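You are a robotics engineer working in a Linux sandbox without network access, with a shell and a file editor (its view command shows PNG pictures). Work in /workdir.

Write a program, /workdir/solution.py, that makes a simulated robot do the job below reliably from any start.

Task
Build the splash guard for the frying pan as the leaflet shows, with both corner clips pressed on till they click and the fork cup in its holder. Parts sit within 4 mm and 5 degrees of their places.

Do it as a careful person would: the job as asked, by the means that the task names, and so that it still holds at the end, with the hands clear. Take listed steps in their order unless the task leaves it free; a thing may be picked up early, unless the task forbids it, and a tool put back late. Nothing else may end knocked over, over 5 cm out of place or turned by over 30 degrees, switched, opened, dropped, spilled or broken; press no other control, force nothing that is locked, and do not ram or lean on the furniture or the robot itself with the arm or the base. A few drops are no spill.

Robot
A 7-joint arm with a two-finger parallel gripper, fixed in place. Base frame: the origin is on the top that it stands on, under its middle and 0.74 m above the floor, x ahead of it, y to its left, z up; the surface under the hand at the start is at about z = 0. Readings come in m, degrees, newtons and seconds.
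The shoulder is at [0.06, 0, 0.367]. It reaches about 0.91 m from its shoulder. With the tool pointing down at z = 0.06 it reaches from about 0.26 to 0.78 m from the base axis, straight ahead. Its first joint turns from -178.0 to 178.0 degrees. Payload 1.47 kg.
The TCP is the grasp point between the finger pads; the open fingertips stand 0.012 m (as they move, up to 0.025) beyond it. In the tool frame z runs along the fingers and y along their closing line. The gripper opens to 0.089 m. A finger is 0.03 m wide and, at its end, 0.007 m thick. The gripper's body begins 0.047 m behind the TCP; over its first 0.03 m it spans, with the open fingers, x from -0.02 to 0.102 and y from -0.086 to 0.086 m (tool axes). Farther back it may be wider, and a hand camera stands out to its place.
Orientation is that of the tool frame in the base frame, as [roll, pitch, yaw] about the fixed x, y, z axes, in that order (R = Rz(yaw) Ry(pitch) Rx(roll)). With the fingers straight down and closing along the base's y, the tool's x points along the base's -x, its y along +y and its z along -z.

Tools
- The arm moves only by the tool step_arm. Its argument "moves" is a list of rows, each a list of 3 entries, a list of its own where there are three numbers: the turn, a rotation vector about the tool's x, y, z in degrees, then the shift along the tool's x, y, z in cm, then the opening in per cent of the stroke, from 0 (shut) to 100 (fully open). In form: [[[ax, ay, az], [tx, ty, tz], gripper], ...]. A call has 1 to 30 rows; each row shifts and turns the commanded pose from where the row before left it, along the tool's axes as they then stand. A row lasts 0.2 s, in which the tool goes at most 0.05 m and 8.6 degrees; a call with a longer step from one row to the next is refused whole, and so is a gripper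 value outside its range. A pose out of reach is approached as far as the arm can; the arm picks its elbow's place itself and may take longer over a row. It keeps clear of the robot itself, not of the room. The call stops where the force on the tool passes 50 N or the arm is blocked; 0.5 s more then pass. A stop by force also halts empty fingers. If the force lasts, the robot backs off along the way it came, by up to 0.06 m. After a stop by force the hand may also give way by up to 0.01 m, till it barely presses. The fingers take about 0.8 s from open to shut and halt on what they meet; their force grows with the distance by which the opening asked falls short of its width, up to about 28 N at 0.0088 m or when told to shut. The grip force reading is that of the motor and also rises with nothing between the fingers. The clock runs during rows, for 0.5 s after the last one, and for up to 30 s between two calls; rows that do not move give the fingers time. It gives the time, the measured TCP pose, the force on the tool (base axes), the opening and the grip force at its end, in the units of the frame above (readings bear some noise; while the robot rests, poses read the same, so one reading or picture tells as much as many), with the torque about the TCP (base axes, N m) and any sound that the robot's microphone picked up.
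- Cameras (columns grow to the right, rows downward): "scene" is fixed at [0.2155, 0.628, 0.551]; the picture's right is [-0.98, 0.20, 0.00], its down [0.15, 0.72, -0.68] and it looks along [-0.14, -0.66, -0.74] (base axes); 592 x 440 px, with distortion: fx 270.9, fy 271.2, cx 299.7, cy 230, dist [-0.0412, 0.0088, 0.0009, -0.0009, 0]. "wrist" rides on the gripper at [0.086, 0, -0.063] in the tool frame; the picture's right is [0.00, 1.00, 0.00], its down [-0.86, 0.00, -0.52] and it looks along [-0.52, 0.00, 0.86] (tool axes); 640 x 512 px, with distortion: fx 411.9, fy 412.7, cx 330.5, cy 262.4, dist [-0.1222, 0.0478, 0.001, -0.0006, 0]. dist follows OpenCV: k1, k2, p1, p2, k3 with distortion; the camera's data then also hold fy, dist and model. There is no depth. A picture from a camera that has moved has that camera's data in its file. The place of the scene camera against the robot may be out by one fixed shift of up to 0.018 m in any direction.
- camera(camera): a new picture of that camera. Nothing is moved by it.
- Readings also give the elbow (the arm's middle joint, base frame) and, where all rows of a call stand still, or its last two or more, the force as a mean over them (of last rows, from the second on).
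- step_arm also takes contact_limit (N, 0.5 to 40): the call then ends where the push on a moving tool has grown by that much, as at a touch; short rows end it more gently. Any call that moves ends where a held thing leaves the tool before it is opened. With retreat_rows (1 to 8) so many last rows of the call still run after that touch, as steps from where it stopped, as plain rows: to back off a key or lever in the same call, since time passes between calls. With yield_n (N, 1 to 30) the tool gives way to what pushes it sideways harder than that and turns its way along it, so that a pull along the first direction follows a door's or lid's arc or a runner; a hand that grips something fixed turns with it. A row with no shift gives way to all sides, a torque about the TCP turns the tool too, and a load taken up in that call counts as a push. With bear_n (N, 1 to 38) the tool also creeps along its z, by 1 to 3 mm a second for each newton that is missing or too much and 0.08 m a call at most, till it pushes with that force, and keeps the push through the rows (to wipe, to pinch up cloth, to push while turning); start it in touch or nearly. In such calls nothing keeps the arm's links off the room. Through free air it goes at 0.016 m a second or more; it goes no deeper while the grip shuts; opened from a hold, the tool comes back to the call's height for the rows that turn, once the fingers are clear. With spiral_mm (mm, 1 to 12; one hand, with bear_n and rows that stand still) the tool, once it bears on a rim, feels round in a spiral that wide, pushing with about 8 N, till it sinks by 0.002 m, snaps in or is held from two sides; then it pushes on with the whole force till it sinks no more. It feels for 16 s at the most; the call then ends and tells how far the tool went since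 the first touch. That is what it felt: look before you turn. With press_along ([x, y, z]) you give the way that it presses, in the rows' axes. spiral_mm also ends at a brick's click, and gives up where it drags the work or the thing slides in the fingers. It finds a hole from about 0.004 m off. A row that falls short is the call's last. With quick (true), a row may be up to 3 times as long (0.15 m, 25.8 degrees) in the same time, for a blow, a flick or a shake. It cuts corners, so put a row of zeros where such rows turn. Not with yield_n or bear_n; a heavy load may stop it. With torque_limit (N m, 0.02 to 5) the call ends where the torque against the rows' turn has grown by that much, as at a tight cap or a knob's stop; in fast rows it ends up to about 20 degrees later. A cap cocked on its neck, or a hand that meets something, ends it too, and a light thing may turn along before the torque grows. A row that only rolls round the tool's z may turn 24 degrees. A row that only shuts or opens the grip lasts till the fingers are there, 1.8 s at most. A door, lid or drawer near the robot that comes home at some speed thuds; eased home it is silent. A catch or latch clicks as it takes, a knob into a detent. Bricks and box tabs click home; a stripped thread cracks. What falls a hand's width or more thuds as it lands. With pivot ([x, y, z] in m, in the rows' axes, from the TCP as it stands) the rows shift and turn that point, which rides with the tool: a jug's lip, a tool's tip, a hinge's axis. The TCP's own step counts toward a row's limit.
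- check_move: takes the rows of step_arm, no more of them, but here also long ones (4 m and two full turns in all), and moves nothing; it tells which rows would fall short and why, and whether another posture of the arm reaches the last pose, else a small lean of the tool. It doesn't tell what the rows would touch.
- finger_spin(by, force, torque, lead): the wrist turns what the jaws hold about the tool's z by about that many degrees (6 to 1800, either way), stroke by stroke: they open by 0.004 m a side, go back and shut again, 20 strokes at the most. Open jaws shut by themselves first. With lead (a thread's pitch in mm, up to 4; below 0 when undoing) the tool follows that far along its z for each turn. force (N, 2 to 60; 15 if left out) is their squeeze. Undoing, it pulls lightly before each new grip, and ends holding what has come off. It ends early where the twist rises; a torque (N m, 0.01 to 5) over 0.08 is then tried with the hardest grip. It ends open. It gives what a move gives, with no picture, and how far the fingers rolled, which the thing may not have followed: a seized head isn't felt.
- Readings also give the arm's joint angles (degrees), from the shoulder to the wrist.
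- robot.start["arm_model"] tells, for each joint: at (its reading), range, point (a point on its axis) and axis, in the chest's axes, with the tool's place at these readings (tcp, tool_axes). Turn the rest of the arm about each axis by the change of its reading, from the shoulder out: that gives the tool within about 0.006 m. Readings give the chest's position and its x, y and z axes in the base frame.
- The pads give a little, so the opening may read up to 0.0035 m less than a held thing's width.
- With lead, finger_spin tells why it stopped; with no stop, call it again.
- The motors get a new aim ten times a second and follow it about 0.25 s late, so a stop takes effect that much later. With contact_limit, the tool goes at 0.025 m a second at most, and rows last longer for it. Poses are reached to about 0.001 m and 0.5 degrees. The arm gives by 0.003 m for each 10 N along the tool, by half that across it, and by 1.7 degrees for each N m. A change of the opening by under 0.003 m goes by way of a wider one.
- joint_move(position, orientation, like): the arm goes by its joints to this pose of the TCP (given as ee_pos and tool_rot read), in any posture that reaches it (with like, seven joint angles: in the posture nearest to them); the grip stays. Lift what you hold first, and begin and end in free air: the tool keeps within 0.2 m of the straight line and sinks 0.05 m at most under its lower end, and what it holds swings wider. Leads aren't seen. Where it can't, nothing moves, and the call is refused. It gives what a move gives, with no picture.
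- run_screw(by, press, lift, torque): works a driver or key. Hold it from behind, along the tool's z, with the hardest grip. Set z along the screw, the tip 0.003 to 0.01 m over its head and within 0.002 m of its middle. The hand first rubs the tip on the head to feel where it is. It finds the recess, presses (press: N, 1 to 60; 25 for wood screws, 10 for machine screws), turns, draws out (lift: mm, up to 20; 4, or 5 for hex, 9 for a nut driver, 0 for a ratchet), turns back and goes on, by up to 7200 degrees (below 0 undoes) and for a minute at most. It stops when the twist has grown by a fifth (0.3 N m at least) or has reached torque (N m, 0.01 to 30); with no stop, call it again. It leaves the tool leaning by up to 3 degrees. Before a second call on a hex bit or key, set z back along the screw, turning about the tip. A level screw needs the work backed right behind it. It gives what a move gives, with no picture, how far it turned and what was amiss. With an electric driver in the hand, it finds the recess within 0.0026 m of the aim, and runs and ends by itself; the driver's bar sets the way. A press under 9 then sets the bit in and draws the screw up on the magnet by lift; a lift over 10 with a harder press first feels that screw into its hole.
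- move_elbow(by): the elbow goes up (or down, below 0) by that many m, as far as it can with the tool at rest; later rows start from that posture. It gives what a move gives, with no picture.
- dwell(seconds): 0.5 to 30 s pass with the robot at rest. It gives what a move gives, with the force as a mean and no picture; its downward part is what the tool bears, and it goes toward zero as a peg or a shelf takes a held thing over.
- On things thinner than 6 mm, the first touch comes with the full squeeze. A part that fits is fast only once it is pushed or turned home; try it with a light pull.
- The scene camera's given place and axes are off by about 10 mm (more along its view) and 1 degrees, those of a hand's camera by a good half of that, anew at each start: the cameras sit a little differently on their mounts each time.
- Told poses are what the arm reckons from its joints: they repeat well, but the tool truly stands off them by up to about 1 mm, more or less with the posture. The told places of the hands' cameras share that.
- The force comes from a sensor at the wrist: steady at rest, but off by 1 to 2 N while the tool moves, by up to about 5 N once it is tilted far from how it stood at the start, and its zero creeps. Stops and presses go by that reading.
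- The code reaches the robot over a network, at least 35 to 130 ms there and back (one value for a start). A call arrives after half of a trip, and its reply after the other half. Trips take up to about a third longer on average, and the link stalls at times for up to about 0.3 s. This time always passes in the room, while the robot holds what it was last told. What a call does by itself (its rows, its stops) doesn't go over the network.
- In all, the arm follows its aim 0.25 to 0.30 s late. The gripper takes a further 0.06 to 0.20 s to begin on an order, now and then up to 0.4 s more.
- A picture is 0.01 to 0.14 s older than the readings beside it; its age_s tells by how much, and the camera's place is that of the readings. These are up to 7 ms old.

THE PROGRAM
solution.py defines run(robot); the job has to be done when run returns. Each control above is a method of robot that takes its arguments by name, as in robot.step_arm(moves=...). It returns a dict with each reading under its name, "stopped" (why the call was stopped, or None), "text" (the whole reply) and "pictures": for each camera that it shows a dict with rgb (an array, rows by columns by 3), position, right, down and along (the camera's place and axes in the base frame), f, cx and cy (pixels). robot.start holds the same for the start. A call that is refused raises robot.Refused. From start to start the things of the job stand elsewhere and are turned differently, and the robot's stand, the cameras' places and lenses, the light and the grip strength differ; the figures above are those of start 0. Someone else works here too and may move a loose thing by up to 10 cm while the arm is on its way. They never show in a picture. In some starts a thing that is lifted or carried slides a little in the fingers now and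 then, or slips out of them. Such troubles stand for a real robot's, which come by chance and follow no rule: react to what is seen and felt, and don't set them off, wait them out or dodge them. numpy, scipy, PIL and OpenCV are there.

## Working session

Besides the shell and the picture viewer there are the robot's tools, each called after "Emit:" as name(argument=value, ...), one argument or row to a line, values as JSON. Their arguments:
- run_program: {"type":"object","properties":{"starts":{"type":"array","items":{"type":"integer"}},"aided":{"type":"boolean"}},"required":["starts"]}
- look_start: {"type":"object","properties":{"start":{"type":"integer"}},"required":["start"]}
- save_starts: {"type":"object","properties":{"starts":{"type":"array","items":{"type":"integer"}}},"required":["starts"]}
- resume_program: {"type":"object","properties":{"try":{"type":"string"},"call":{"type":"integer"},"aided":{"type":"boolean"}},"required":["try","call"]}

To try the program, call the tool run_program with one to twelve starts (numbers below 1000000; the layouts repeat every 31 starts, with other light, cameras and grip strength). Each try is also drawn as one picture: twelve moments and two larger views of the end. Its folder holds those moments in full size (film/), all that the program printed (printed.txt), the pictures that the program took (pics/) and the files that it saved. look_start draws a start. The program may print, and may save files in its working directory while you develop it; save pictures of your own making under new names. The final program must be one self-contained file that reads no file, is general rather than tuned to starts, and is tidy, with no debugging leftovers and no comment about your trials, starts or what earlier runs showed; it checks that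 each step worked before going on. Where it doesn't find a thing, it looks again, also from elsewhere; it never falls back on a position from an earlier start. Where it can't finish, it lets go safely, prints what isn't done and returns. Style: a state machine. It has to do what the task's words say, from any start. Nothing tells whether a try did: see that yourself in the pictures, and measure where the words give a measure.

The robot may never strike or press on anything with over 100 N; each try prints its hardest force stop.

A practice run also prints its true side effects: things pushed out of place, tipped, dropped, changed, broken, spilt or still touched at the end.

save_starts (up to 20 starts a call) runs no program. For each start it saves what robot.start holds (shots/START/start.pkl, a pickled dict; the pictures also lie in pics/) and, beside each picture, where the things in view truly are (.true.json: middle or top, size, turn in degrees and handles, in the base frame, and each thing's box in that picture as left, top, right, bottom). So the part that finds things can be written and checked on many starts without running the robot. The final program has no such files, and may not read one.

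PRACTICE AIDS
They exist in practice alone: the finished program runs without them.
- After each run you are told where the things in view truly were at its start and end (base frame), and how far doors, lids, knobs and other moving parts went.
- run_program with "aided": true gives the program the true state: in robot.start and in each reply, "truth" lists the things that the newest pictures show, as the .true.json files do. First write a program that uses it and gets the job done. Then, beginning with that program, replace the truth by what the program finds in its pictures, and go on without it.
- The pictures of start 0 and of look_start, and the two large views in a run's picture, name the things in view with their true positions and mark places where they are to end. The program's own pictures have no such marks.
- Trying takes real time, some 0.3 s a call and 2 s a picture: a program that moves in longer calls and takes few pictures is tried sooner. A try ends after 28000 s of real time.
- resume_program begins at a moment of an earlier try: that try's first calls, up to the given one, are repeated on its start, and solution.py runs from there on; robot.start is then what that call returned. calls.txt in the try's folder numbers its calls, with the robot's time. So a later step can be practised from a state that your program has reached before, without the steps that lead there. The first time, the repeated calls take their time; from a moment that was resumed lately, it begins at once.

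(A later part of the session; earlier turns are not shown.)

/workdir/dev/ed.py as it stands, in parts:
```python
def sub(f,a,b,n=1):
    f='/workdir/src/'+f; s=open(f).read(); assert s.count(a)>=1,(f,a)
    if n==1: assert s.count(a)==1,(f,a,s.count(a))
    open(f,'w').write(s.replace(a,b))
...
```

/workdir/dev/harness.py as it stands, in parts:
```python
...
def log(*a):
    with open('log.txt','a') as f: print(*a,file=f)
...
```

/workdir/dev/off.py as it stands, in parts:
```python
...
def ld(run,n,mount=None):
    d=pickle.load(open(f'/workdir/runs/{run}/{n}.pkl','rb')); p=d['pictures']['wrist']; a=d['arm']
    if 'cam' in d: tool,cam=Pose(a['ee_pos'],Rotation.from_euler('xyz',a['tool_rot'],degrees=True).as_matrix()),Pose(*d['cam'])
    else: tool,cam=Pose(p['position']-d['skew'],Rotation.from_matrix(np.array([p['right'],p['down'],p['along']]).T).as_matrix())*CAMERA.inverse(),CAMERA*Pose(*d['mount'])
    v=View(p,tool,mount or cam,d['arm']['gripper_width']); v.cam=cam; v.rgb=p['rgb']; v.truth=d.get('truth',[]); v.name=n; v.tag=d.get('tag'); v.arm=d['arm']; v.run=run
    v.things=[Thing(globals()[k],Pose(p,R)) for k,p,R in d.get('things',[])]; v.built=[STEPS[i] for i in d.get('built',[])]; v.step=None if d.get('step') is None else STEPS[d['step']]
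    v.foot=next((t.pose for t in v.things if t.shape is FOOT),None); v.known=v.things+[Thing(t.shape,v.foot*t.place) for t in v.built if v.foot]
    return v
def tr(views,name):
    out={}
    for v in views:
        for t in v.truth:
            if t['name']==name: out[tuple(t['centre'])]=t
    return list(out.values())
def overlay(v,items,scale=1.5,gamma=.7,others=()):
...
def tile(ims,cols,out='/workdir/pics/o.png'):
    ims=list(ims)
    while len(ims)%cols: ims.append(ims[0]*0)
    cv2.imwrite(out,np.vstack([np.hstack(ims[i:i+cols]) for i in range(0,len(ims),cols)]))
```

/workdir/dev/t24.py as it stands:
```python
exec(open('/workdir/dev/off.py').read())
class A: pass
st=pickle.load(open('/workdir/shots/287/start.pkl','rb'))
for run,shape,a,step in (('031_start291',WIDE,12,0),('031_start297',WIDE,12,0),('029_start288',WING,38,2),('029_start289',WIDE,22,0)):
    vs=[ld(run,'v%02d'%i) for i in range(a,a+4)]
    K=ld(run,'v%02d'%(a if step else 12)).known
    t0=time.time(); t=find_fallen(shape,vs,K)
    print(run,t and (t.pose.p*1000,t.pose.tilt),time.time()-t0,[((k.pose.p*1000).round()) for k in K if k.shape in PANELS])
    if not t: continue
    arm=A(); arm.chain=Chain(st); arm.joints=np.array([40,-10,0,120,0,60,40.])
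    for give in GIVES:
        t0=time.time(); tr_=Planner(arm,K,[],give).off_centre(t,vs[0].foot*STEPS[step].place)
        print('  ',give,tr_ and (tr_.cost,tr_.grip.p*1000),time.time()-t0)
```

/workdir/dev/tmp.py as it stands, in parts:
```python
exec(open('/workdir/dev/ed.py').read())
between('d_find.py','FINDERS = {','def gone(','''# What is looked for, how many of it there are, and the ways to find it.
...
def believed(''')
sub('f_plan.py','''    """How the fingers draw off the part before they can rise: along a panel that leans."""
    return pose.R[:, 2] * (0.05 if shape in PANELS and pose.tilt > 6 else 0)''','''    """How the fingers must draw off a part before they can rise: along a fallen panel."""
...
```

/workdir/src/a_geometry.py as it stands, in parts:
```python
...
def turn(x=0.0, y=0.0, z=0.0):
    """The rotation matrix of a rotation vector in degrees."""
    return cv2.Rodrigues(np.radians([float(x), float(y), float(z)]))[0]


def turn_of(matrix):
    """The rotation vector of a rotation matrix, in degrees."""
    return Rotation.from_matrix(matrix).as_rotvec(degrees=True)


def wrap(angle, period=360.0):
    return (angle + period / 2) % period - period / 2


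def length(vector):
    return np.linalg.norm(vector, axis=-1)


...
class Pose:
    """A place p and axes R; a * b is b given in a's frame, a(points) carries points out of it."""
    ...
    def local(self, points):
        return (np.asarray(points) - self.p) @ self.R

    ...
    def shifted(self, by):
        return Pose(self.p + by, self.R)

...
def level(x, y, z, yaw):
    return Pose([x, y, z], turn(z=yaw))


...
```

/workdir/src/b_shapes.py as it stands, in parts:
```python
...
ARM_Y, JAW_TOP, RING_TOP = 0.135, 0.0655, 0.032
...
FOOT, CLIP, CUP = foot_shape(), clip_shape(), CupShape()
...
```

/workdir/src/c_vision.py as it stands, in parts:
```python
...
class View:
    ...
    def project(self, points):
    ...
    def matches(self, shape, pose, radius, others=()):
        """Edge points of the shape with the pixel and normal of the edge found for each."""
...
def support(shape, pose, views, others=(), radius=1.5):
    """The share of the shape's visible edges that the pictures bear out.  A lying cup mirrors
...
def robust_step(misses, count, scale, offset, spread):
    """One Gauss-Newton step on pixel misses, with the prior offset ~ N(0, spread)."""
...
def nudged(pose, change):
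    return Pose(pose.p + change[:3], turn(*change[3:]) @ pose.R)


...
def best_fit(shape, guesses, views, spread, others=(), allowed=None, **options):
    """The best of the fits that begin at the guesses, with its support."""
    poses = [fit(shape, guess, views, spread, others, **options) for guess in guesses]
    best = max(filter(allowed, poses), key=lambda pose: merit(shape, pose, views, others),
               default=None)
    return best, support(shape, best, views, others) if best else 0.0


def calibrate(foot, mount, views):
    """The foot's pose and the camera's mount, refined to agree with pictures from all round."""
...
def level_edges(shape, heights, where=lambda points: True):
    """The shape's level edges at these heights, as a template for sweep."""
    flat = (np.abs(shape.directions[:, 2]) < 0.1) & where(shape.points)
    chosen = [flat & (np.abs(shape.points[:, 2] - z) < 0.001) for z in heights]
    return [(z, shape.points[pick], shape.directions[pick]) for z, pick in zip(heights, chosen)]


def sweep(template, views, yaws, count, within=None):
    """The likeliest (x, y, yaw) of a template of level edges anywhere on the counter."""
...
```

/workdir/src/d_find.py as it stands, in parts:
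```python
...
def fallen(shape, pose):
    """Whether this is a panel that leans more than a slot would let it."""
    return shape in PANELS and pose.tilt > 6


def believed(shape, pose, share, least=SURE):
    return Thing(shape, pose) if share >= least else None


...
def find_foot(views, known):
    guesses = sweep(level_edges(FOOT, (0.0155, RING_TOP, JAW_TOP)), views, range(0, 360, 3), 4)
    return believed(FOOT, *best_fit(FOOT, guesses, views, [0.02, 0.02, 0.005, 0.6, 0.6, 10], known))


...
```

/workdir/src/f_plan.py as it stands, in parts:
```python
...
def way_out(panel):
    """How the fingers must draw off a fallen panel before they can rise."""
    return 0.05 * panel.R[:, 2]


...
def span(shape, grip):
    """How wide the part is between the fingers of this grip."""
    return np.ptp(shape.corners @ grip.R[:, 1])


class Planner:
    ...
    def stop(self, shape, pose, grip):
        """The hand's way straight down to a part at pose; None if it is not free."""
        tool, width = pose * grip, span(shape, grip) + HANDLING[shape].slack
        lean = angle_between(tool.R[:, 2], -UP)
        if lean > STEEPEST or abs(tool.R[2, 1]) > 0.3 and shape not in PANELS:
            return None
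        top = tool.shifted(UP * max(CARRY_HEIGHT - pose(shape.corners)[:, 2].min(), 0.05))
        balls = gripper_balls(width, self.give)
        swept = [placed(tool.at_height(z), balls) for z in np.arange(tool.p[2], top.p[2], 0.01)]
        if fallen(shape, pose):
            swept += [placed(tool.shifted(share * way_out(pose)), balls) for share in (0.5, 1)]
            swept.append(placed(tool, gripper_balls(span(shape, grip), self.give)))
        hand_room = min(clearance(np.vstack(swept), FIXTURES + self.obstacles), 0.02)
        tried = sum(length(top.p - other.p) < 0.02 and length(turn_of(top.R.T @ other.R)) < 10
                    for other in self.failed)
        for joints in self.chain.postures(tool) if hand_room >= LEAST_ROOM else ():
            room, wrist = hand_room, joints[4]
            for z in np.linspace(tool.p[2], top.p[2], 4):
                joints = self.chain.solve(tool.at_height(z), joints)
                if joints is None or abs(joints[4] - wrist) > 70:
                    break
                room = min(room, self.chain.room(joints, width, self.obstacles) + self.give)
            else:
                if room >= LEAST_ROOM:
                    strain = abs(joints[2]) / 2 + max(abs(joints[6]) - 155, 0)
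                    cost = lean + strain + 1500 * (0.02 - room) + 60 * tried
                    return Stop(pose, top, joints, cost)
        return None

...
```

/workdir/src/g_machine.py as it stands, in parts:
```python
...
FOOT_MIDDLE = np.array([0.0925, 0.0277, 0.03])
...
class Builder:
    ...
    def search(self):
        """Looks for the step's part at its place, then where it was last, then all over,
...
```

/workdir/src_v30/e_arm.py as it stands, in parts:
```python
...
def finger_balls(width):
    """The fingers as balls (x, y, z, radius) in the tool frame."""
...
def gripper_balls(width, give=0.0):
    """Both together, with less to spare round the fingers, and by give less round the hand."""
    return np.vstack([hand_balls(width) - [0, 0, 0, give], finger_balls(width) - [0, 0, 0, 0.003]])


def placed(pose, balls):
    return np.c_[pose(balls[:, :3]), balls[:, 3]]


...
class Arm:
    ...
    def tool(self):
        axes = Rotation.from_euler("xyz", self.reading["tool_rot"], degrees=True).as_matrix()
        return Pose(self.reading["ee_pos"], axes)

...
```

```bash
cd /workdir && cat > /tmp/e.py <<'E'
exec(open('/workdir/dev/ed.py').read())
sub('f_plan.py','''        if fallen(shape, pose):
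            swept += [placed(tool.shifted(share * way_out(pose)), balls) for share in (0.5, 1)]
            swept.append(placed(tool, gripper_balls(span(shape, grip), self.give)))
''','''        if fallen(shape, pose):     # the hand comes in aslant, and nothing else may be gripped
            swept += [placed(tool.shifted(share * way_out(pose)), balls) for share in (0.5, 1)]
            swept.append(placed(tool, finger_balls(0) * [1, 0, 1, 1]))
''')
E
python3 /tmp/e.py; OMP_NUM_THREADS=1 timeout 500 python3 dev/t24.py; rm -rf src_v31; cp -r src src_v31; ./mk.sh
```

```text
031_start291 (array([330.83, -43.52,  85.99]), np.float64(12.353884538802749)) 17.319441556930542 [array([325., -29.,  84.]), array([323.,  25.,  84.])]
   0.0 (np.float64(36.53327542195123), array([-130.5,    0. ,   55.2])) 1.349029541015625
   0.005 (np.float64(36.53327542195123), array([-130.5,    0. ,   55.2])) 1.292583703994751
031_start297 (array([ 381.66, -157.71,   80.29]), np.float64(17.703335616069495)) 18.894492626190186 [array([368., -81.,  83.]), array([ 364., -136.,   83.])]
   0.0 (np.float64(42.25418071219478), array([-130.5,    0. ,   55.2])) 0.9515295028686523
   0.005 (np.float64(42.25418071219478), array([-130.5,    0. ,   55.2])) 0.9601688385009766
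029_start288 (array([295.17,  94.41,  73.26]), np.float64(21.294216680345137)) 5.878349781036377 [array([245., 259.,  91.]), array([347., 390.,  91.])]
   0.0 (np.float64(24.030395892691967), array([-0. ,  0. , 55.2])) 1.2733712196350098
   0.005 (np.float64(23.503030944285744), array([-0. ,  0. , 55.2])) 1.2256436347961426
029_start289 (array([328.12, -23.22,  97.33]), np.float64(29.118607422824997)) 8.826544046401978 [array([317.,   8.,  84.]), array([322.,  63.,  84.])]
   0.0 (np.float64(51.733154164269), array([-104.4,    0. ,   55.2])) 1.7690765857696533
   0.005 (np.float64(51.733154164269), array([-104.4,    0. ,   55.2])) 1.7775723934173584
1862 solution.py
```

Emit:
run_program(
  starts=[287,288,289,302,303,304,305,306,307,308,309,310],
  aided=true,
)

```text
start 287: the program ran to its end; ended at 365 s after 197 calls; force stops 0; side effects: none; picture: runs/034_start287/film.png
truly, at the start (base frame, m): splash guard foot middle [0.347, 0.269, 0.033], turned 85.0 degrees; wide guard panel middle [0.369, -0.081, 0.083], turned -1.0 degrees; guard wing middle [0.369, -0.026, 0.083], turned 179.0 degrees; guard wing middle [0.37, 0.029, 0.083], turned 179.0 degrees; fork cup middle [0.301, 0.567, 0.051], turned 4.0 degrees; corner clip middle [0.433, 0.52, 0.02], turned 80.0 degrees; corner clip middle [0.511, 0.289, 0.012], turned 1.0 degrees; slotted panel board middle [0.369, -0.029, 0.019], turned 89.0 degrees; teal clip board middle [0.38, 0.555, 0.004], turned 87.0 degrees
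truly, at the end (base frame, m): splash guard foot middle [0.347, 0.269, 0.033], turned 85.0 degrees; wide guard panel middle [0.253, 0.251, 0.091], turned 85.0 degrees; guard wing middle [0.336, 0.107, 0.091], turned 174.0 degrees; guard wing middle [0.362, 0.376, 0.091], turned 175.0 degrees; fork cup middle [0.404, 0.416, 0.053], turned -31.0 degrees; corner clip middle [0.24, 0.117, 0.164], turned 85.0 degrees; corner clip middle [0.266, 0.386, 0.164], turned -5.0 degrees
carry: the wing by the holder has slipped out of the fingers
The splash guard is built.

start 288: the program ran to its end; ended at 366 s after 197 calls; force stops 0; side effects: none; picture: runs/034_start288/film.png
truly, at the start (base frame, m): splash guard foot middle [0.338, 0.283, 0.033], turned 88.0 degrees; wide guard panel middle [0.32, -0.076, 0.083], turned 6.0 degrees; guard wing middle [0.314, -0.021, 0.083], turned -174.0 degrees; guard wing middle [0.309, 0.034, 0.083], turned -174.0 degrees; fork cup middle [0.334, 0.535, 0.051], turned 10.0 degrees; corner clip middle [0.48, 0.505, 0.012], turned -34.0 degrees; corner clip middle [0.169, 0.497, 0.012], turned 36.0 degrees; teal clip board middle [0.32, 0.558, 0.004], turned 90.0 degrees; splash guard leaflet middle [-0.024, 0.51, 0.133], turned 102.0 degrees
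truly, at the end (base frame, m): splash guard foot middle [0.338, 0.283, 0.033], turned 88.0 degrees; wide guard panel middle [0.245, 0.259, 0.091], turned 88.0 degrees; guard wing middle [0.337, 0.12, 0.091], turned 178.0 degrees; guard wing middle [0.348, 0.39, 0.091], turned 178.0 degrees; fork cup middle [0.388, 0.431, 0.053], turned -8.0 degrees; corner clip middle [0.239, 0.124, 0.164], turned -92.0 degrees; corner clip middle [0.251, 0.394, 0.164], turned -2.0 degrees
carry: the wing by the holder has slipped out of the fingers
The splash guard is built.

start 289: the program ran to its end; ended at 370 s after 195 calls; force stops 0; side effects: none; picture: runs/034_start289/film.png
truly, at the start (base frame, m): splash guard foot middle [0.3, 0.328, 0.033], turned 90.0 degrees; wide guard panel middle [0.309, -0.047, 0.083], turned -7.0 degrees; guard wing middle [0.315, 0.008, 0.083], turned 173.0 degrees; guard wing middle [0.321, 0.063, 0.083], turned 173.0 degrees; fork cup middle [0.19, 0.74, 0.043], turned 137.0 degrees; corner clip middle [0.463, 0.425, 0.012], turned 47.0 degrees; corner clip middle [0.478, 0.5, 0.012], turned -92.0 degrees; splash guard leaflet middle [-0.072, 0.598, 0.133], turned 89.0 degrees; teal clip board middle [0.292, 0.614, 0.004], turned 104.0 degrees
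truly, at the end (base frame, m): splash guard foot middle [0.3, 0.328, 0.033], turned 90.0 degrees; wide guard panel middle [0.208, 0.302, 0.091], turned 90.0 degrees; guard wing middle [0.305, 0.166, 0.091], turned -180.0 degrees; guard wing middle [0.305, 0.436, 0.091], turned -180.0 degrees; fork cup middle [0.344, 0.481, 0.053], turned 6.0 degrees; corner clip middle [0.209, 0.167, 0.164], turned 90.0 degrees; corner clip middle [0.208, 0.437, 0.164], turned -90.0 degrees
carry: the other clip has slipped out of the fingers
The splash guard is built.

start 302: the program ran to its end; ended at 356 s after 185 calls; force stops 0; side effects: none; picture: runs/034_start302/film.png
truly, at the start (base frame, m): splash guard foot middle [0.306, 0.279, 0.033], turned 90.0 degrees; wide guard panel middle [0.326, -0.063, 0.083], turned -3.0 degrees; guard wing middle [0.329, -0.008, 0.083], turned 177.0 degrees; guard wing middle [0.332, 0.047, 0.083], turned 177.0 degrees; fork cup middle [0.409, 0.646, 0.046], turned 156.0 degrees; corner clip middle [0.467, 0.564, 0.012], turned -110.0 degrees; corner clip middle [0.452, 0.216, 0.012], turned 4.0 degrees; slotted panel board middle [0.329, -0.01, 0.019], turned 87.0 degrees
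truly, at the end (base frame, m): splash guard foot middle [0.306, 0.279, 0.033], turned 90.0 degrees; wide guard panel middle [0.215, 0.252, 0.091], turned 90.0 degrees; guard wing middle [0.312, 0.116, 0.091], turned -180.0 degrees; guard wing middle [0.31, 0.387, 0.091], turned -180.0 degrees; fork cup middle [0.35, 0.431, 0.053], turned 35.0 degrees; corner clip middle [0.215, 0.117, 0.164], turned -179.0 degrees; corner clip middle [0.214, 0.387, 0.164], turned 1.0 degrees
The splash guard is built.

start 303: the program ran to its end; ended at 419 s after 220 calls; force stops 0; side effects: none; picture: runs/034_start303/film.png
truly, at the start (base frame, m): splash guard foot middle [0.347, 0.184, 0.033], turned 89.0 degrees; wide guard panel middle [0.374, -0.187, 0.083], turned 6.0 degrees; guard wing middle [0.368, -0.132, 0.083], turned -174.0 degrees; guard wing middle [0.362, -0.077, 0.083], turned -174.0 degrees; fork cup middle [0.414, 0.62, 0.043], turned 26.0 degrees; corner clip middle [0.503, 0.21, 0.012], turned 48.0 degrees; corner clip middle [0.519, 0.383, 0.012], turned 65.0 degrees; splash guard leaflet middle [0.025, 0.435, 0.133], turned 103.0 degrees; teal clip board middle [0.37, 0.458, 0.004], turned 90.0 degrees
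truly, at the end (base frame, m): splash guard foot middle [0.347, 0.184, 0.033], turned 89.0 degrees; wide guard panel middle [0.254, 0.157, 0.091], turned 89.0 degrees; guard wing middle [0.349, 0.021, 0.091], turned 179.0 degrees; guard wing middle [0.354, 0.291, 0.091], turned 179.0 degrees; fork cup middle [0.393, 0.334, 0.053], turned -70.0 degrees; corner clip middle [0.251, 0.022, 0.164], turned -1.0 degrees; corner clip middle [0.256, 0.292, 0.164], turned 89.0 degrees
carry: the wide panel has slipped out of the fingers
grip: the clip by the holder is not where it was
The splash guard is built.

start 304: the program ran to its end; ended at 391 s after 208 calls; force stops 0; side effects: none; picture: runs/034_start304/film.png
truly, at the start (base frame, m): splash guard foot middle [0.277, 0.23, 0.033], turned -78.0 degrees; wide guard panel middle [0.305, -0.128, 0.083], turned 1.0 degrees; guard wing middle [0.303, -0.073, 0.083], turned -179.0 degrees; guard wing middle [0.302, -0.018, 0.083], turned -179.0 degrees; fork cup middle [0.193, 0.51, 0.043], turned 178.0 degrees; corner clip middle [0.471, 0.172, 0.012], turned 12.0 degrees; corner clip middle [0.408, 0.547, 0.02], turned 86.0 degrees; slotted panel board middle [0.304, -0.076, 0.019], turned 91.0 degrees
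truly, at the end (base frame, m): splash guard foot middle [0.277, 0.23, 0.033], turned -78.0 degrees; wide guard panel middle [0.361, 0.274, 0.091], turned 102.0 degrees; guard wing middle [0.238, 0.388, 0.091], turned 12.0 degrees; guard wing middle [0.294, 0.123, 0.091], turned 12.0 degrees; fork cup middle [0.266, 0.074, 0.053], turned -169.0 degrees; corner clip middle [0.333, 0.407, 0.164], turned 12.0 degrees; corner clip middle [0.389, 0.142, 0.164], turned 12.0 degrees
grip: the clip by the holder is not where it was
approach: the hand met something on its way down
The splash guard is built.

start 305: the program ran to its end; ended at 337 s after 169 calls; force stops 0; side effects: none; picture: runs/034_start305/film.png
truly, at the start (base frame, m): splash guard foot middle [0.386, 0.216, 0.033], turned 3.0 degrees; wide guard panel middle [0.378, -0.085, 0.083], turned -9.0 degrees; guard wing middle [0.386, -0.03, 0.083], turned 171.0 degrees; guard wing middle [0.395, 0.024, 0.083], turned 171.0 degrees; fork cup middle [0.516, 0.427, 0.043], turned 169.0 degrees; corner clip middle [0.362, 0.392, 0.012], turned 156.0 degrees; corner clip middle [0.385, 0.674, 0.012], turned 171.0 degrees; teal clip board middle [0.35, 0.548, 0.004], turned 85.0 degrees; splash guard leaflet middle [0.022, 0.5, 0.133], turned 105.0 degrees; slotted panel board middle [0.386, -0.033, 0.019], turned 81.0 degrees
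truly, at the end (base frame, m): splash guard foot middle [0.386, 0.216, 0.033], turned 3.0 degrees; wide guard panel middle [0.353, 0.308, 0.091], turned 3.0 degrees; guard wing middle [0.224, 0.202, 0.091], turned 93.0 degrees; guard wing middle [0.493, 0.218, 0.091], turned 93.0 degrees; fork cup middle [0.539, 0.182, 0.053], turned 171.0 degrees; corner clip middle [0.487, 0.317, 0.164], turned -177.0 degrees; corner clip middle [0.218, 0.301, 0.164], turned 93.0 degrees; slotted panel board middle [0.386, -0.033, 0.019], turned 81.0 degrees
The splash guard is built.

start 306: the program ran to its end; ended at 480 s after 326 calls; force stops 0; side effects: none; picture: runs/034_start306/film.png
truly, at the start (base frame, m): splash guard foot middle [0.364, 0.169, 0.033], turned 85.0 degrees; wide guard panel middle [0.378, -0.181, 0.083], turned 3.0 degrees; guard wing middle [0.375, -0.126, 0.083], turned -177.0 degrees; guard wing middle [0.373, -0.071, 0.083], turned -177.0 degrees; fork cup middle [0.22, 0.5, 0.024], turned 87.0 degrees; corner clip middle [0.529, 0.231, 0.012], turned 37.0 degrees; corner clip middle [0.423, 0.563, 0.012], turned 43.0 degrees; teal clip board middle [0.375, 0.453, 0.004], turned 87.0 degrees
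truly, at the end (base frame, m): splash guard foot middle [0.364, 0.169, 0.033], turned 85.0 degrees; wide guard panel middle [0.378, -0.181, 0.083], turned 3.0 degrees; guard wing middle [0.375, -0.126, 0.083], turned -177.0 degrees; guard wing middle [0.373, -0.071, 0.083], turned -177.0 degrees; fork cup middle [0.22, 0.5, 0.024], turned 87.0 degrees; corner clip middle [0.529, 0.231, 0.012], turned 37.0 degrees; corner clip middle [0.423, 0.563, 0.012], turned 43.0 degrees; slotted panel board middle [0.375, -0.129, 0.019], turned 93.0 degrees
survey: the pictures of the foot do not agree
survey: the pictures of the foot do not agree
survey: the pictures of the foot do not agree
survey: the pictures of the foot do not agree
survey: the pictures of the foot do not agree
survey: the pictures of the foot do not agree
survey: the pictures of the foot do not agree
survey: the pictures of the foot do not agree
survey: the pictures of the foot do not agree
survey: the pictures of the foot do not agree
survey: the pictures of the foot do not agree
survey: the pictures of the foot do not agree
survey: the pictures of the foot do not agree
Not done: the wide panel, the wing by the holder, the other wing, the clip by the holder, the other clip, the fork cup

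start 307: the program ran to its end; ended at 569 s after 302 calls; force stops 0; side effects: none; picture: runs/034_start307/film.png
truly, at the start (base frame, m): splash guard foot middle [0.346, 0.263, 0.033], turned 89.0 degrees; wide guard panel middle [0.355, -0.083, 0.083], turned -4.0 degrees; guard wing middle [0.359, -0.028, 0.083], turned 176.0 degrees; guard wing middle [0.362, 0.027, 0.083], turned 176.0 degrees; fork cup middle [0.2, 0.502, 0.043], turned 135.0 degrees; corner clip middle [0.349, 0.708, 0.012], turned 97.0 degrees; corner clip middle [0.512, 0.459, 0.012], turned -11.0 degrees; slotted panel board middle [0.358, -0.03, 0.019], turned 86.0 degrees
truly, at the end (base frame, m): splash guard foot middle [0.346, 0.263, 0.033], turned 89.0 degrees; wide guard panel middle [0.254, 0.237, 0.091], turned 89.0 degrees; guard wing middle [0.35, 0.101, 0.091], turned 180.0 degrees; guard wing middle [0.352, 0.37, 0.091], turned 179.0 degrees; fork cup middle [0.39, 0.413, 0.053], turned 92.0 degrees; corner clip middle [0.252, 0.102, 0.164], turned 180.0 degrees; corner clip middle [0.255, 0.372, 0.164], turned -1.0 degrees
seat: the wide panel has slipped out of the fingers
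carry: the wing by the holder has slipped out of the fingers
carry: the wing by the holder has slid in the fingers
carry: the wing by the holder has slipped out of the fingers
carry: the other wing has slid in the fingers
The splash guard is built.

start 308: the program ran to its end; ended at 401 s after 217 calls; force stops 0; side effects: none; picture: runs/034_start308/film.png
truly, at the start (base frame, m): splash guard foot middle [0.301, 0.232, 0.033], turned 90.0 degrees; wide guard panel middle [0.327, -0.125, 0.083], turned -3.0 degrees; guard wing middle [0.331, -0.07, 0.083], turned 177.0 degrees; guard wing middle [0.334, -0.015, 0.083], turned 177.0 degrees; fork cup middle [0.466, 0.447, 0.043], turned -132.0 degrees; corner clip middle [0.346, 0.714, 0.012], turned -148.0 degrees; corner clip middle [0.272, 0.669, 0.012], turned -51.0 degrees; slotted panel board middle [0.33, -0.072, 0.019], turned 87.0 degrees
truly, at the end (base frame, m): splash guard foot middle [0.301, 0.232, 0.033], turned 90.0 degrees; wide guard panel middle [0.209, 0.205, 0.091], turned 90.0 degrees; guard wing middle [0.307, 0.07, 0.091], turned -180.0 degrees; guard wing middle [0.305, 0.34, 0.091], turned -180.0 degrees; fork cup middle [0.344, 0.383, 0.053], turned -156.0 degrees; corner clip middle [0.209, 0.07, 0.164], turned 91.0 degrees; corner clip middle [0.208, 0.34, 0.164], turned -90.0 degrees
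carry: the wing by the holder has slid in the fingers
The splash guard is built.

start 309: the program ran to its end; ended at 521 s after 266 calls; force stops 0; side effects: none; picture: runs/034_start309/film.png
truly, at the start (base frame, m): splash guard foot middle [0.35, 0.278, 0.033], turned 90.0 degrees; wide guard panel middle [0.351, -0.088, 0.083], turned -9.0 degrees; guard wing middle [0.36, -0.034, 0.083], turned 171.0 degrees; guard wing middle [0.369, 0.021, 0.083], turned 171.0 degrees; fork cup middle [0.515, 0.532, 0.043], turned 176.0 degrees; corner clip middle [0.405, 0.521, 0.02], turned 75.0 degrees; corner clip middle [0.511, 0.353, 0.012], turned 101.0 degrees
truly, at the end (base frame, m): splash guard foot middle [0.35, 0.278, 0.033], turned 90.0 degrees; wide guard panel middle [0.258, 0.252, 0.091], turned 90.0 degrees; guard wing middle [0.354, 0.116, 0.091], turned 180.0 degrees; guard wing middle [0.355, 0.386, 0.091], turned 180.0 degrees; fork cup middle [0.393, 0.429, 0.053], turned 65.0 degrees; corner clip middle [0.258, 0.117, 0.164], turned 90.0 degrees; corner clip middle [0.259, 0.387, 0.164], turned 90.0 degrees
carry: the fork cup has slipped out of the fingers
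carry: the held thing left the tool; the commanded pose is now the measured one
The splash guard is built.

start 310: the program ran to its end; ended at 365 s after 191 calls; force stops 0; side effects: none; picture: runs/034_start310/film.png
truly, at the start (base frame, m): splash guard foot middle [0.35, 0.228, 0.033], turned 90.0 degrees; wide guard panel middle [0.383, -0.115, 0.083], turned 2.0 degrees; guard wing middle [0.38, -0.06, 0.083], turned -178.0 degrees; guard wing middle [0.378, -0.005, 0.083], turned -178.0 degrees; fork cup middle [0.514, 0.417, 0.043], turned -136.0 degrees; corner clip middle [0.425, 0.476, 0.02], turned 83.0 degrees; corner clip middle [0.219, 0.468, 0.012], turned -19.0 degrees; splash guard leaflet middle [0.029, 0.47, 0.133], turned 85.0 degrees; teal clip board middle [0.37, 0.508, 0.004], turned 90.0 degrees
truly, at the end (base frame, m): splash guard foot middle [0.35, 0.228, 0.033], turned 90.0 degrees; wide guard panel middle [0.258, 0.201, 0.091], turned 90.0 degrees; guard wing middle [0.355, 0.066, 0.091], turned 180.0 degrees; guard wing middle [0.355, 0.336, 0.091], turned 180.0 degrees; fork cup middle [0.393, 0.379, 0.053], turned -151.0 degrees; corner clip middle [0.258, 0.066, 0.164], turned 90.0 degrees; corner clip middle [0.258, 0.336, 0.164], turned 0.0 degrees
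grip: the clip by the holder is not where it was
The splash guard is built.
```

```bash
cd /workdir && cat > /tmp/t.py <<'E'
exec(open('/workdir/dev/off.py').read())
run='034_start306'
vs=[ld(run,'v%02d'%i) for i in range(8)]
T=tr(vs,'splash guard foot'); print(T)
foot=find_foot(vs[:1],[]); print(foot.pose(FOOT_MIDDLE)*1000,foot.pose.yaw,foot.pose.tilt,support(*foot,vs[:1]))
m0=vs[0].cam
pose,mount=calibrate(level(*foot.pose.p[:2],0,foot.pose.yaw),m0,vs)
print(pose(FOOT_MIDDLE)*1000,pose.yaw,(mount.p-m0.p)*1000,turn_of(mount.R@m0.R.T),support(FOOT,pose,vs),[round(support(FOOT,pose,[v]),2) for v in vs],[round(v.faint,3) for v in vs])
tile([overlay(v,[(FOOT,pose)],.8) for v in [vs[i] for i in (0,1,2,4,5,6)]],3)
E
python3 /tmp/t.py; grep -B8 -A6 "hand met" runs/034_start304/log.txt | cut -c1-170
```

```text
[{'name': 'splash guard foot', 'centre': [0.364, 0.169, 0.033], 'size': [0.361, 0.212, 0.066], 'yaw': 85.0, 'tilt': 0, 'foot_top_z': [0.0, 0.066]}]
[380.48 175.42  41.31] -4.979881792146713 0.13933558507076618 0.7929411764705883
[368.61 171.66  30.01] -4.75982113374511 [-14.38   1.59  12.12] [-0.05 -0.17 -0.4 ] 0.557410661980082 [np.float64(0.84), np.float64(0.55), np.float64(0.69), np.float64(0.3), np.float64(0.29), np.float64(0.49), np.float64(0.61), np.float64(0.69)] [0.012, 0.012, 0.012, 0.012, 0.012, 0.012, 0.012, 0.012]
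   foot [-0.291 -0.075] 0.1 true-est[1.6 0.7 0.0] tilt 0/0 | held [ 1.3 -0.9 -1.9] [-0.  0. -0.] true-est[0.1 -0.6 -1.9] tilt 0/0
   lower gap 1.5 xy [0.901 0.036] F [0.1, -0.1, 1.0] snap stopped in row 5: the force on the tool chang
 272.2 check    v35 the clip by the holder
   at_place the clip by the holder True [0.201 0.299 0.65 ] [ 0. -0. -0.] 0.75 true-est[0.1 -1.1 -0.6] tilt 0/0
 273.3 examine  v36 the other clip
 273.3 plan     v36 the other clip
   from [0.471 0.171 0.012] tilt 0 to [0.332 0.408 0.164] lean 0 0 cost 49 grip [ 0.     0.    27.747] 
 273.3 approach v36 the other clip
   !! Setback the hand met something on its way down [0.4715, 0.1714, 0.1269] 0.0501
 283.4 recover  v36 the other clip
 285.3 search   v36 the other clip
   foot [-0.522 -1.201] 0.11 true-est[2.0 2.0 0.0] tilt 0/0
   at_place the other clip none
 305.1 examine  v40 the other clip
 305.1 plan     v40 the other clip
```

View /workdir/pics/o.png

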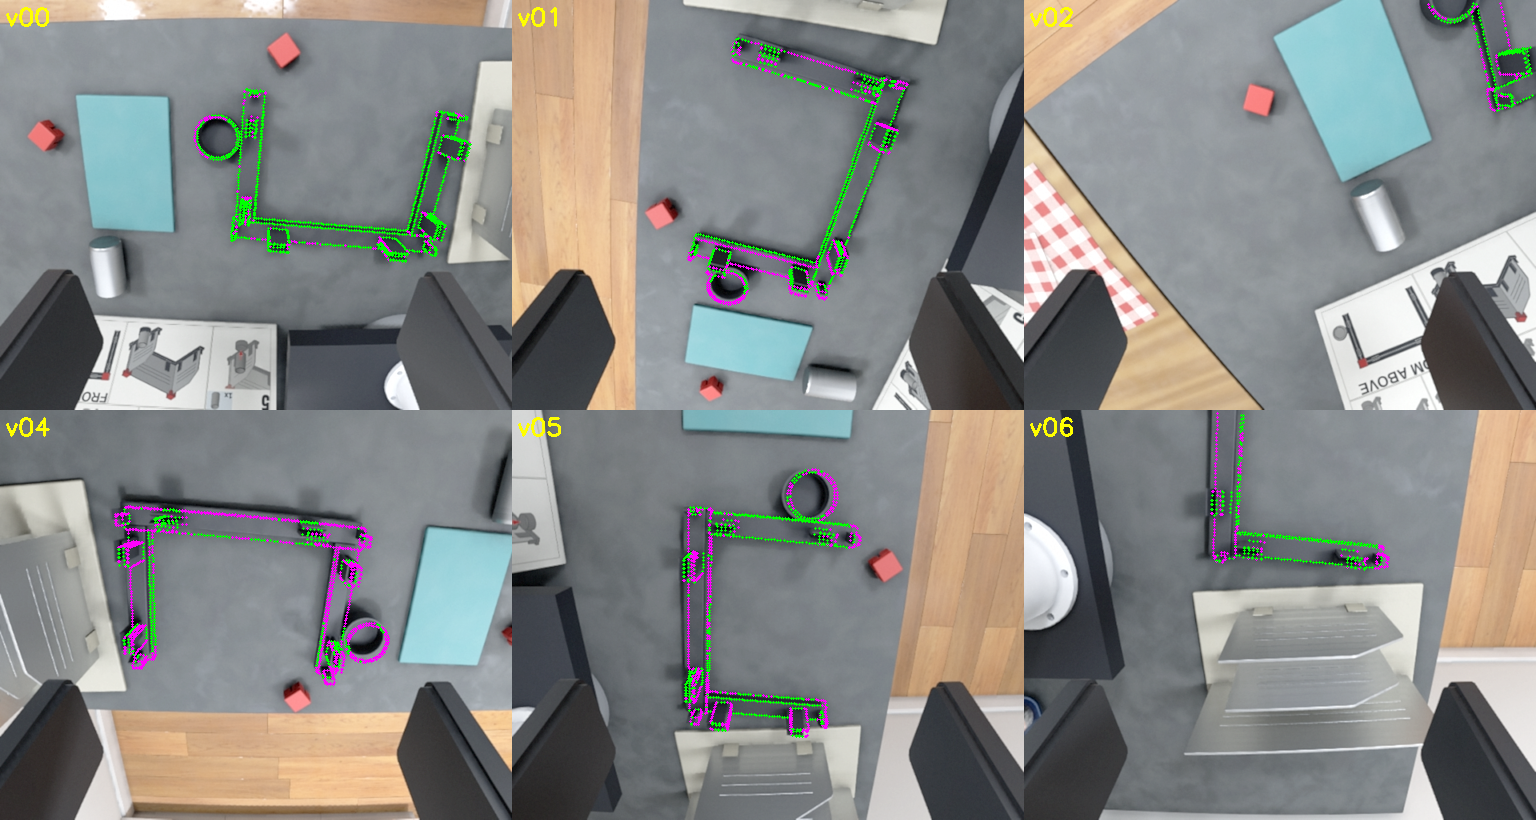

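```bash
cd /workdir && cat > /tmp/t.py <<'E'
import re,glob,numpy as np
np.set_printoptions(precision=1,suppress=True,linewidth=200)
D={}
for f in sorted(glob.glob('runs/03*/log.txt')):
    m=re.search(r'mount \[(.*?)\] told \[(.*?)\]',open(f).read())
    if m: D[f.split('start')[1][:3]]=np.array(m[1].split(),float)-np.array(m[2].split(),float)
for k,v in D.items(): print(k,v,end='; ')
print(); print(np.std(list(D.values()),0))
E
python3 /tmp/t.py; grep -h "   mount" runs/02[5-9]*/log.txt | head -3; ls runs | wc -l
```

```text
290 [2.8 3.9 1.9]; 291 [-0.2  5.8 -5.1]; 292 [-3.4  4.2  1.5]; 293 [-8.9  1.8  8.5]; 294 [ 7.6 -1.7 -8.1]; 295 [1.2 3.9 4.5]; 296 [-1.1 -2.8  2.4]; 297 [-3.1 -2.3 -4.8]; 298 [ 1.8 -4.1 -1.2]; 299 [ 1.   5.2 -7.3]; 300 [11.1  1.9 -7.2]; 301 [-3.  -0.9  2.1]; 287 [-10.4  -0.8  -1.8]; 288 [-0.2 -4.7 -8.7]; 289 [ 5.2 -1.2 -4.8]; 302 [ 0.9 -0.   3. ]; 303 [-1.3  1.5 -3.6]; 304 [ 0.9 -1.2  0.5]; 305 [  1.9   5.9 -13.5]; 307 [2.9 2.  1.5]; 308 [-4.7  2.1  9.3]; 309 [ 4.5 -1.9 -1.2]; 310 [-3.3  0.4  1. ]; 
[4.7 3.  5.5]
   mount [-6.625 -2.315  3.131] [-0.776  0.12   0.208] skew [-1.   0.8  0. ] ['foot', 'leaflet', 'panel', 'clip', 'wing', 'panel', 'wing', 'cup', 'clip', 'clip']
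   mount [ 2.246  4.964 -7.415] [-0.12   0.342 -0.028] skew [-0.1    1.311 -0.2  ] ['foot', 'leaflet', 'panel', 'clip', 'wing', 'wing', 'panel', 'cup', 'clip', 'clip']
   mount [  5.754  -0.407 -11.851] [-0.13   0.071 -0.024] skew [-0.5  1.3  0.2] ['foot', 'leaflet', 'panel', 'clip', 'panel', 'wing', 'wing', 'cup', 'clip', 'clip']
213
```

```bash
cd /workdir && cat > dev/t25.py <<'E'
exec(open('/workdir/dev/off.py').read())
import multiprocessing as mp
def calibrate2(foot, mount, views, sightings):
    spread = np.array([0.02, 0.02, 1e-4, 1e-3, 1e-3, 5] + [0.006] * 3 + [0.6] * 3)
    offset = np.zeros(12)
    alone = [(view, *view.matches(FOOT, pose, 3)[:3]) for view, pose in sightings]
    def apply(change):
        refined = nudged(mount, change[6:])
        for view in views:
            view.eye = view.tool * refined
        return nudged(foot, change[:6]), refined
    for radius in (30, 20, 12, 8, 6, 4, 3, 2, 2):
        pose = apply(offset)[0]
        found = alone if radius > 10 else [(view, *view.matches(FOOT, pose, radius)[:3]) for view in views]
        def misses(step):
            pose = apply(offset + step)[0]
            return np.concatenate([((view.project(pose(points)) - pixels) * normals).sum(1)
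                                   for view, points, pixels, normals in found])
        offset += robust_step(misses, 12, radius / 3, offset, spread)
    for view in views:
        view.maps.clear()
    return apply(offset)
def job(a):
    run,k=a
    rng=np.random.default_rng(k+int(run[-3:]))
    v0=ld(run,'v00'); m=v0.cam
    if k:
        ref=ld(run,'v08').cam if not run.endswith('306') else m
        e=rng.normal(size=6); e[2]=np.sign(e[2])*3.6
        m=ref*Pose(e[:3]*[.0045,.0045,.0065],turn(*e[3:]*.6)) if not run.endswith('306') else m*Pose(e[:3]*[.002,.002,.001],turn(*e[3:]*.3))
    load=lambda:[ld(run,'v%02d'%i,m) for i in range(8)]
    vs=load(); foot=find_foot(vs[:1],[])
    if not foot: return run,k,'nofoot'
    f0=level(*foot.pose.p[:2],0,foot.pose.yaw)
    p1,m1=calibrate(f0,m,vs); s1=support(FOOT,p1,vs)
    vs=load(); t=time.time()
    S=[(v,f.pose) for v in vs for f in [find_foot([v],[])] if f and length(f.pose.p-f0.p)<.06 and abs(wrap(f.pose.yaw-f0.yaw))<6]
    p2,m2=calibrate2(f0,m,vs,S); s2=support(FOOT,p2,vs)
    T=np.array(tr(vs,'splash guard foot')[0]['centre'][:2])
    return run[-3:],k,'old %.2f %.1f'%(s1,1000*length(p1(FOOT_MIDDLE)[:2]-T)),'new %.2f %.1f'%(s2,1000*length(p2(FOOT_MIDDLE)[:2]-T)),len(S),(m.local(m2.p)*1000).round().tolist(),round(time.time()-t)
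if __name__=='__main__':
    runs=[os.path.basename(r) for r in sorted(glob.glob('/workdir/runs/034_*'))]
    with mp.Pool(2) as p:
        for r in p.imap(job,[('034_start306',0)]+[(r,1) for r in runs]): print(*r,flush=True)
E
OMP_NUM_THREADS=1 timeout 550 python3 dev/t25.py
```

```text
306 0 old 0.56 5.3 new 0.78 0.8 6 [2.0, 9.0, 17.0] 35
034_start287 1 nofoot
288 1 old 0.85 0.5 new 0.85 0.5 4 [-4.0, -11.0, 23.0] 36
289 1 old 0.82 1.3 new 0.82 1.3 5 [-1.0, -0.0, 23.0] 36
034_start302 1 nofoot
303 1 old 0.83 1.0 new 0.83 1.0 5 [5.0, 1.0, 23.0] 35
034_start304 1 nofoot
305 1 old 0.82 0.5 new 0.60 1.7 3 [-15.0, -8.0, 19.0] 32
306 1 old 0.50 7.2 new 0.79 0.8 5 [3.0, 7.0, 14.0] 31
034_start307 1 nofoot
034_start308 1 nofoot
034_start309 1 nofoot
310 1 old 0.83 0.9 new 0.83 0.9 6 [-2.0, -3.0, -23.0] 29
```

```bash
cd /workdir && cat > dev/t25.py <<'E'
exec(open('/workdir/dev/off.py').read())
import multiprocessing as mp
def find_foot2(views, known, yaws=range(0, 360, 3)):
    places = sweep(level_edges(FOOT, (0.0155, RING_TOP, JAW_TOP)), views, yaws, 4)
    guesses = [place.shifted((place(FOOT_MIDDLE) - views[0].eye.p) * farther) for place in places for farther in (0, -0.03, 0.03)]
    return believed(FOOT, *best_fit(FOOT, guesses, views, [0.02, 0.02, 0.01, 0.6, 0.6, 10], known))
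def calibrate2(foot, mount, views, sightings):
    spread = np.array([0.02, 0.02, 1e-4, 1e-3, 1e-3, 5] + [0.006] * 3 + [0.6] * 3)
    offset = np.zeros(12)
    alone = [(view, *view.matches(FOOT, pose, 3)[:3]) for view, pose in sightings]
    def apply(change):
        refined = nudged(mount, change[6:])
        for view in views:
            view.eye = view.tool * refined
        return nudged(foot, change[:6]), refined
    for radius in (30, 20, 12, 10, 8, 6, 4, 3, 2, 2):
        pose = apply(offset)[0]
        found = alone if radius > 12 else [(view, *view.matches(FOOT, pose, radius)[:3]) for view in views]
        def misses(step):
            pose = apply(offset + step)[0]
            return np.concatenate([((view.project(pose(points)) - pixels) * normals).sum(1)
                                   for view, points, pixels, normals in found])
        offset += robust_step(misses, 12, radius / 3, offset, spread)
    for view in views:
        view.maps.clear()
    return apply(offset)
def job(a):
    run,k=a
    rng=np.random.default_rng(100*k+int(run[-3:]))
    v0=ld(run,'v00'); m=v0.cam
    if k:
        e=rng.normal(size=6); e[:3]*=3.6/length(e[:3])
        m=ld(run,'v08').cam*Pose(e[:3]*[.0035,.0035,.0065],turn(*e[3:]*.5))
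    load=lambda:[ld(run,'v%02d'%i,m) for i in range(8)]
    vs=load(); foot=find_foot(vs[:1],[]); T=np.array(tr(vs,'splash guard foot')[0]['centre'][:2])
    rep=lambda p,vs:'%.2f %.1f'%(support(FOOT,p,vs),1000*length(p(FOOT_MIDDLE)[:2]-T))
    o='nofoot  '
    if foot: o=rep(calibrate(level(*foot.pose.p[:2],0,foot.pose.yaw),m,vs)[0],vs)
    vs=load(); t=time.time(); foot=find_foot2(vs[:1],[])
    if not foot: return run[-3:],k,'old',o,'new nofoot'
    f0=level(*foot.pose.p[:2],0,foot.pose.yaw)
    S=[(v,f.pose) for v in vs for f in [find_foot2([v],[],[f0.yaw])] if f and length(f.pose.p-f0.p)<.06]
    p2,m2=calibrate2(f0,m,vs,S)
    return run[-3:],k,'old',o,'new',rep(p2,vs),len(S),(m.local(m2.p)*1000).round().tolist(),round(time.time()-t)
if __name__=='__main__':
    runs=[os.path.basename(r) for r in sorted(glob.glob('/workdir/runs/03[34]_*')) if not r.endswith('306')]
    with mp.Pool(2) as p:
        for r in p.imap(job,[('034_start306',0)]+[(r,k) for k in (1,2) for r in runs]): print(*r,flush=True)
E
OMP_NUM_THREADS=1 timeout 570 python3 dev/t25.py
```

```text
306 0 old 0.56 5.3 new 0.78 0.8 7 [2.0, 9.0, 17.0] 11
291 1 old 0.76 0.7 new 0.76 0.7 5 [-0.0, -2.0, -23.0] 11
297 1 old 0.83 0.2 new 0.83 0.2 8 [-10.0, 5.0, -12.0] 12
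298 1 old 0.82 0.4 new 0.82 0.6 7 [6.0, 6.0, 17.0] 11
299 1 old 0.74 1.0 new 0.74 1.0 8 [8.0, 6.0, 12.0] 11
300 1 old 0.76 0.7 new 0.76 0.7 7 [4.0, 9.0, -14.0] 12
301 1 old 0.84 0.6 new 0.84 0.6 8 [9.0, -1.0, -17.0] 12
287 1 old 0.59 3.6 new 0.79 0.0 7 [9.0, -7.0, -4.0] 11
288 1 old 0.82 0.5 new 0.82 0.5 7 [-9.0, 8.0, -7.0] 12
289 1 old nofoot   new 0.81 1.3 7 [-2.0, 8.0, -14.0] 12
302 1 old 0.50 8.4 new 0.77 1.2 8 [-0.0, 6.0, 21.0] 12
303 1 old 0.83 1.1 new 0.83 1.1 8 [-8.0, -9.0, 8.0] 12
304 1 old 0.77 2.1 new 0.77 2.1 8 [-6.0, 9.0, -12.0] 12
305 1 old 0.82 0.5 new 0.82 0.5 8 [-0.0, -11.0, 9.0] 11
307 1 old 0.74 0.5 new 0.74 0.5 8 [-5.0, 1.0, -21.0] 12
308 1 old 0.81 0.3 new 0.81 0.3 8 [2.0, 9.0, 16.0] 12
309 1 old 0.54 4.6 new 0.78 0.8 8 [7.0, 10.0, 4.0] 12
310 1 old 0.84 0.9 new 0.84 0.9 8 [4.0, 1.0, -22.0] 12
291 2 old 0.77 0.7 new 0.77 0.7 7 [-0.0, -8.0, -17.0] 12
297 2 old 0.83 0.2 new 0.83 0.2 8 [-10.0, -0.0, -13.0] 12
298 2 old 0.83 0.6 new 0.83 0.6 8 [-3.0, -12.0, 0.0] 12
299 2 old 0.75 0.9 new 0.75 1.0 7 [10.0, -4.0, -7.0] 12
300 2 old 0.38 16.5 new 0.76 0.7 7 [-8.0, 9.0, 6.0] 12
301 2 old 0.84 0.6 new 0.84 0.6 8 [12.0, -3.0, 6.0] 11
287 2 old 0.78 0.1 new 0.78 0.1 7 [-5.0, -11.0, 1.0] 11
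288 2 old 0.83 0.5 new 0.83 0.5 8 [-9.0, 8.0, 9.0] 12
289 2 old 0.82 1.3 new 0.82 1.3 6 [1.0, -12.0, -6.0] 13
302 2 old nofoot   new 0.78 1.2 7 [-3.0, 1.0, 23.0] 12
303 2 old 0.82 1.1 new 0.82 1.1 8 [-1.0, 10.0, 12.0] 13
304 2 old 0.77 2.1 new 0.78 2.1 6 [1.0, 3.0, -22.0] 12
305 2 old 0.79 0.5 new 0.79 0.5 7 [-9.0, 9.0, -5.0] 12
307 2 old 0.75 0.5 new 0.75 0.5 8 [2.0, -9.0, -15.0] 13
308 2 old 0.56 7.0 new 0.81 0.3 8 [-8.0, 7.0, -10.0] 12
309 2 old 0.80 0.8 new 0.80 0.8 7 [1.0, -12.0, 0.0] 12
310 2 old 0.85 0.9 new 0.85 0.9 8 [-5.0, 8.0, 15.0] 12
```

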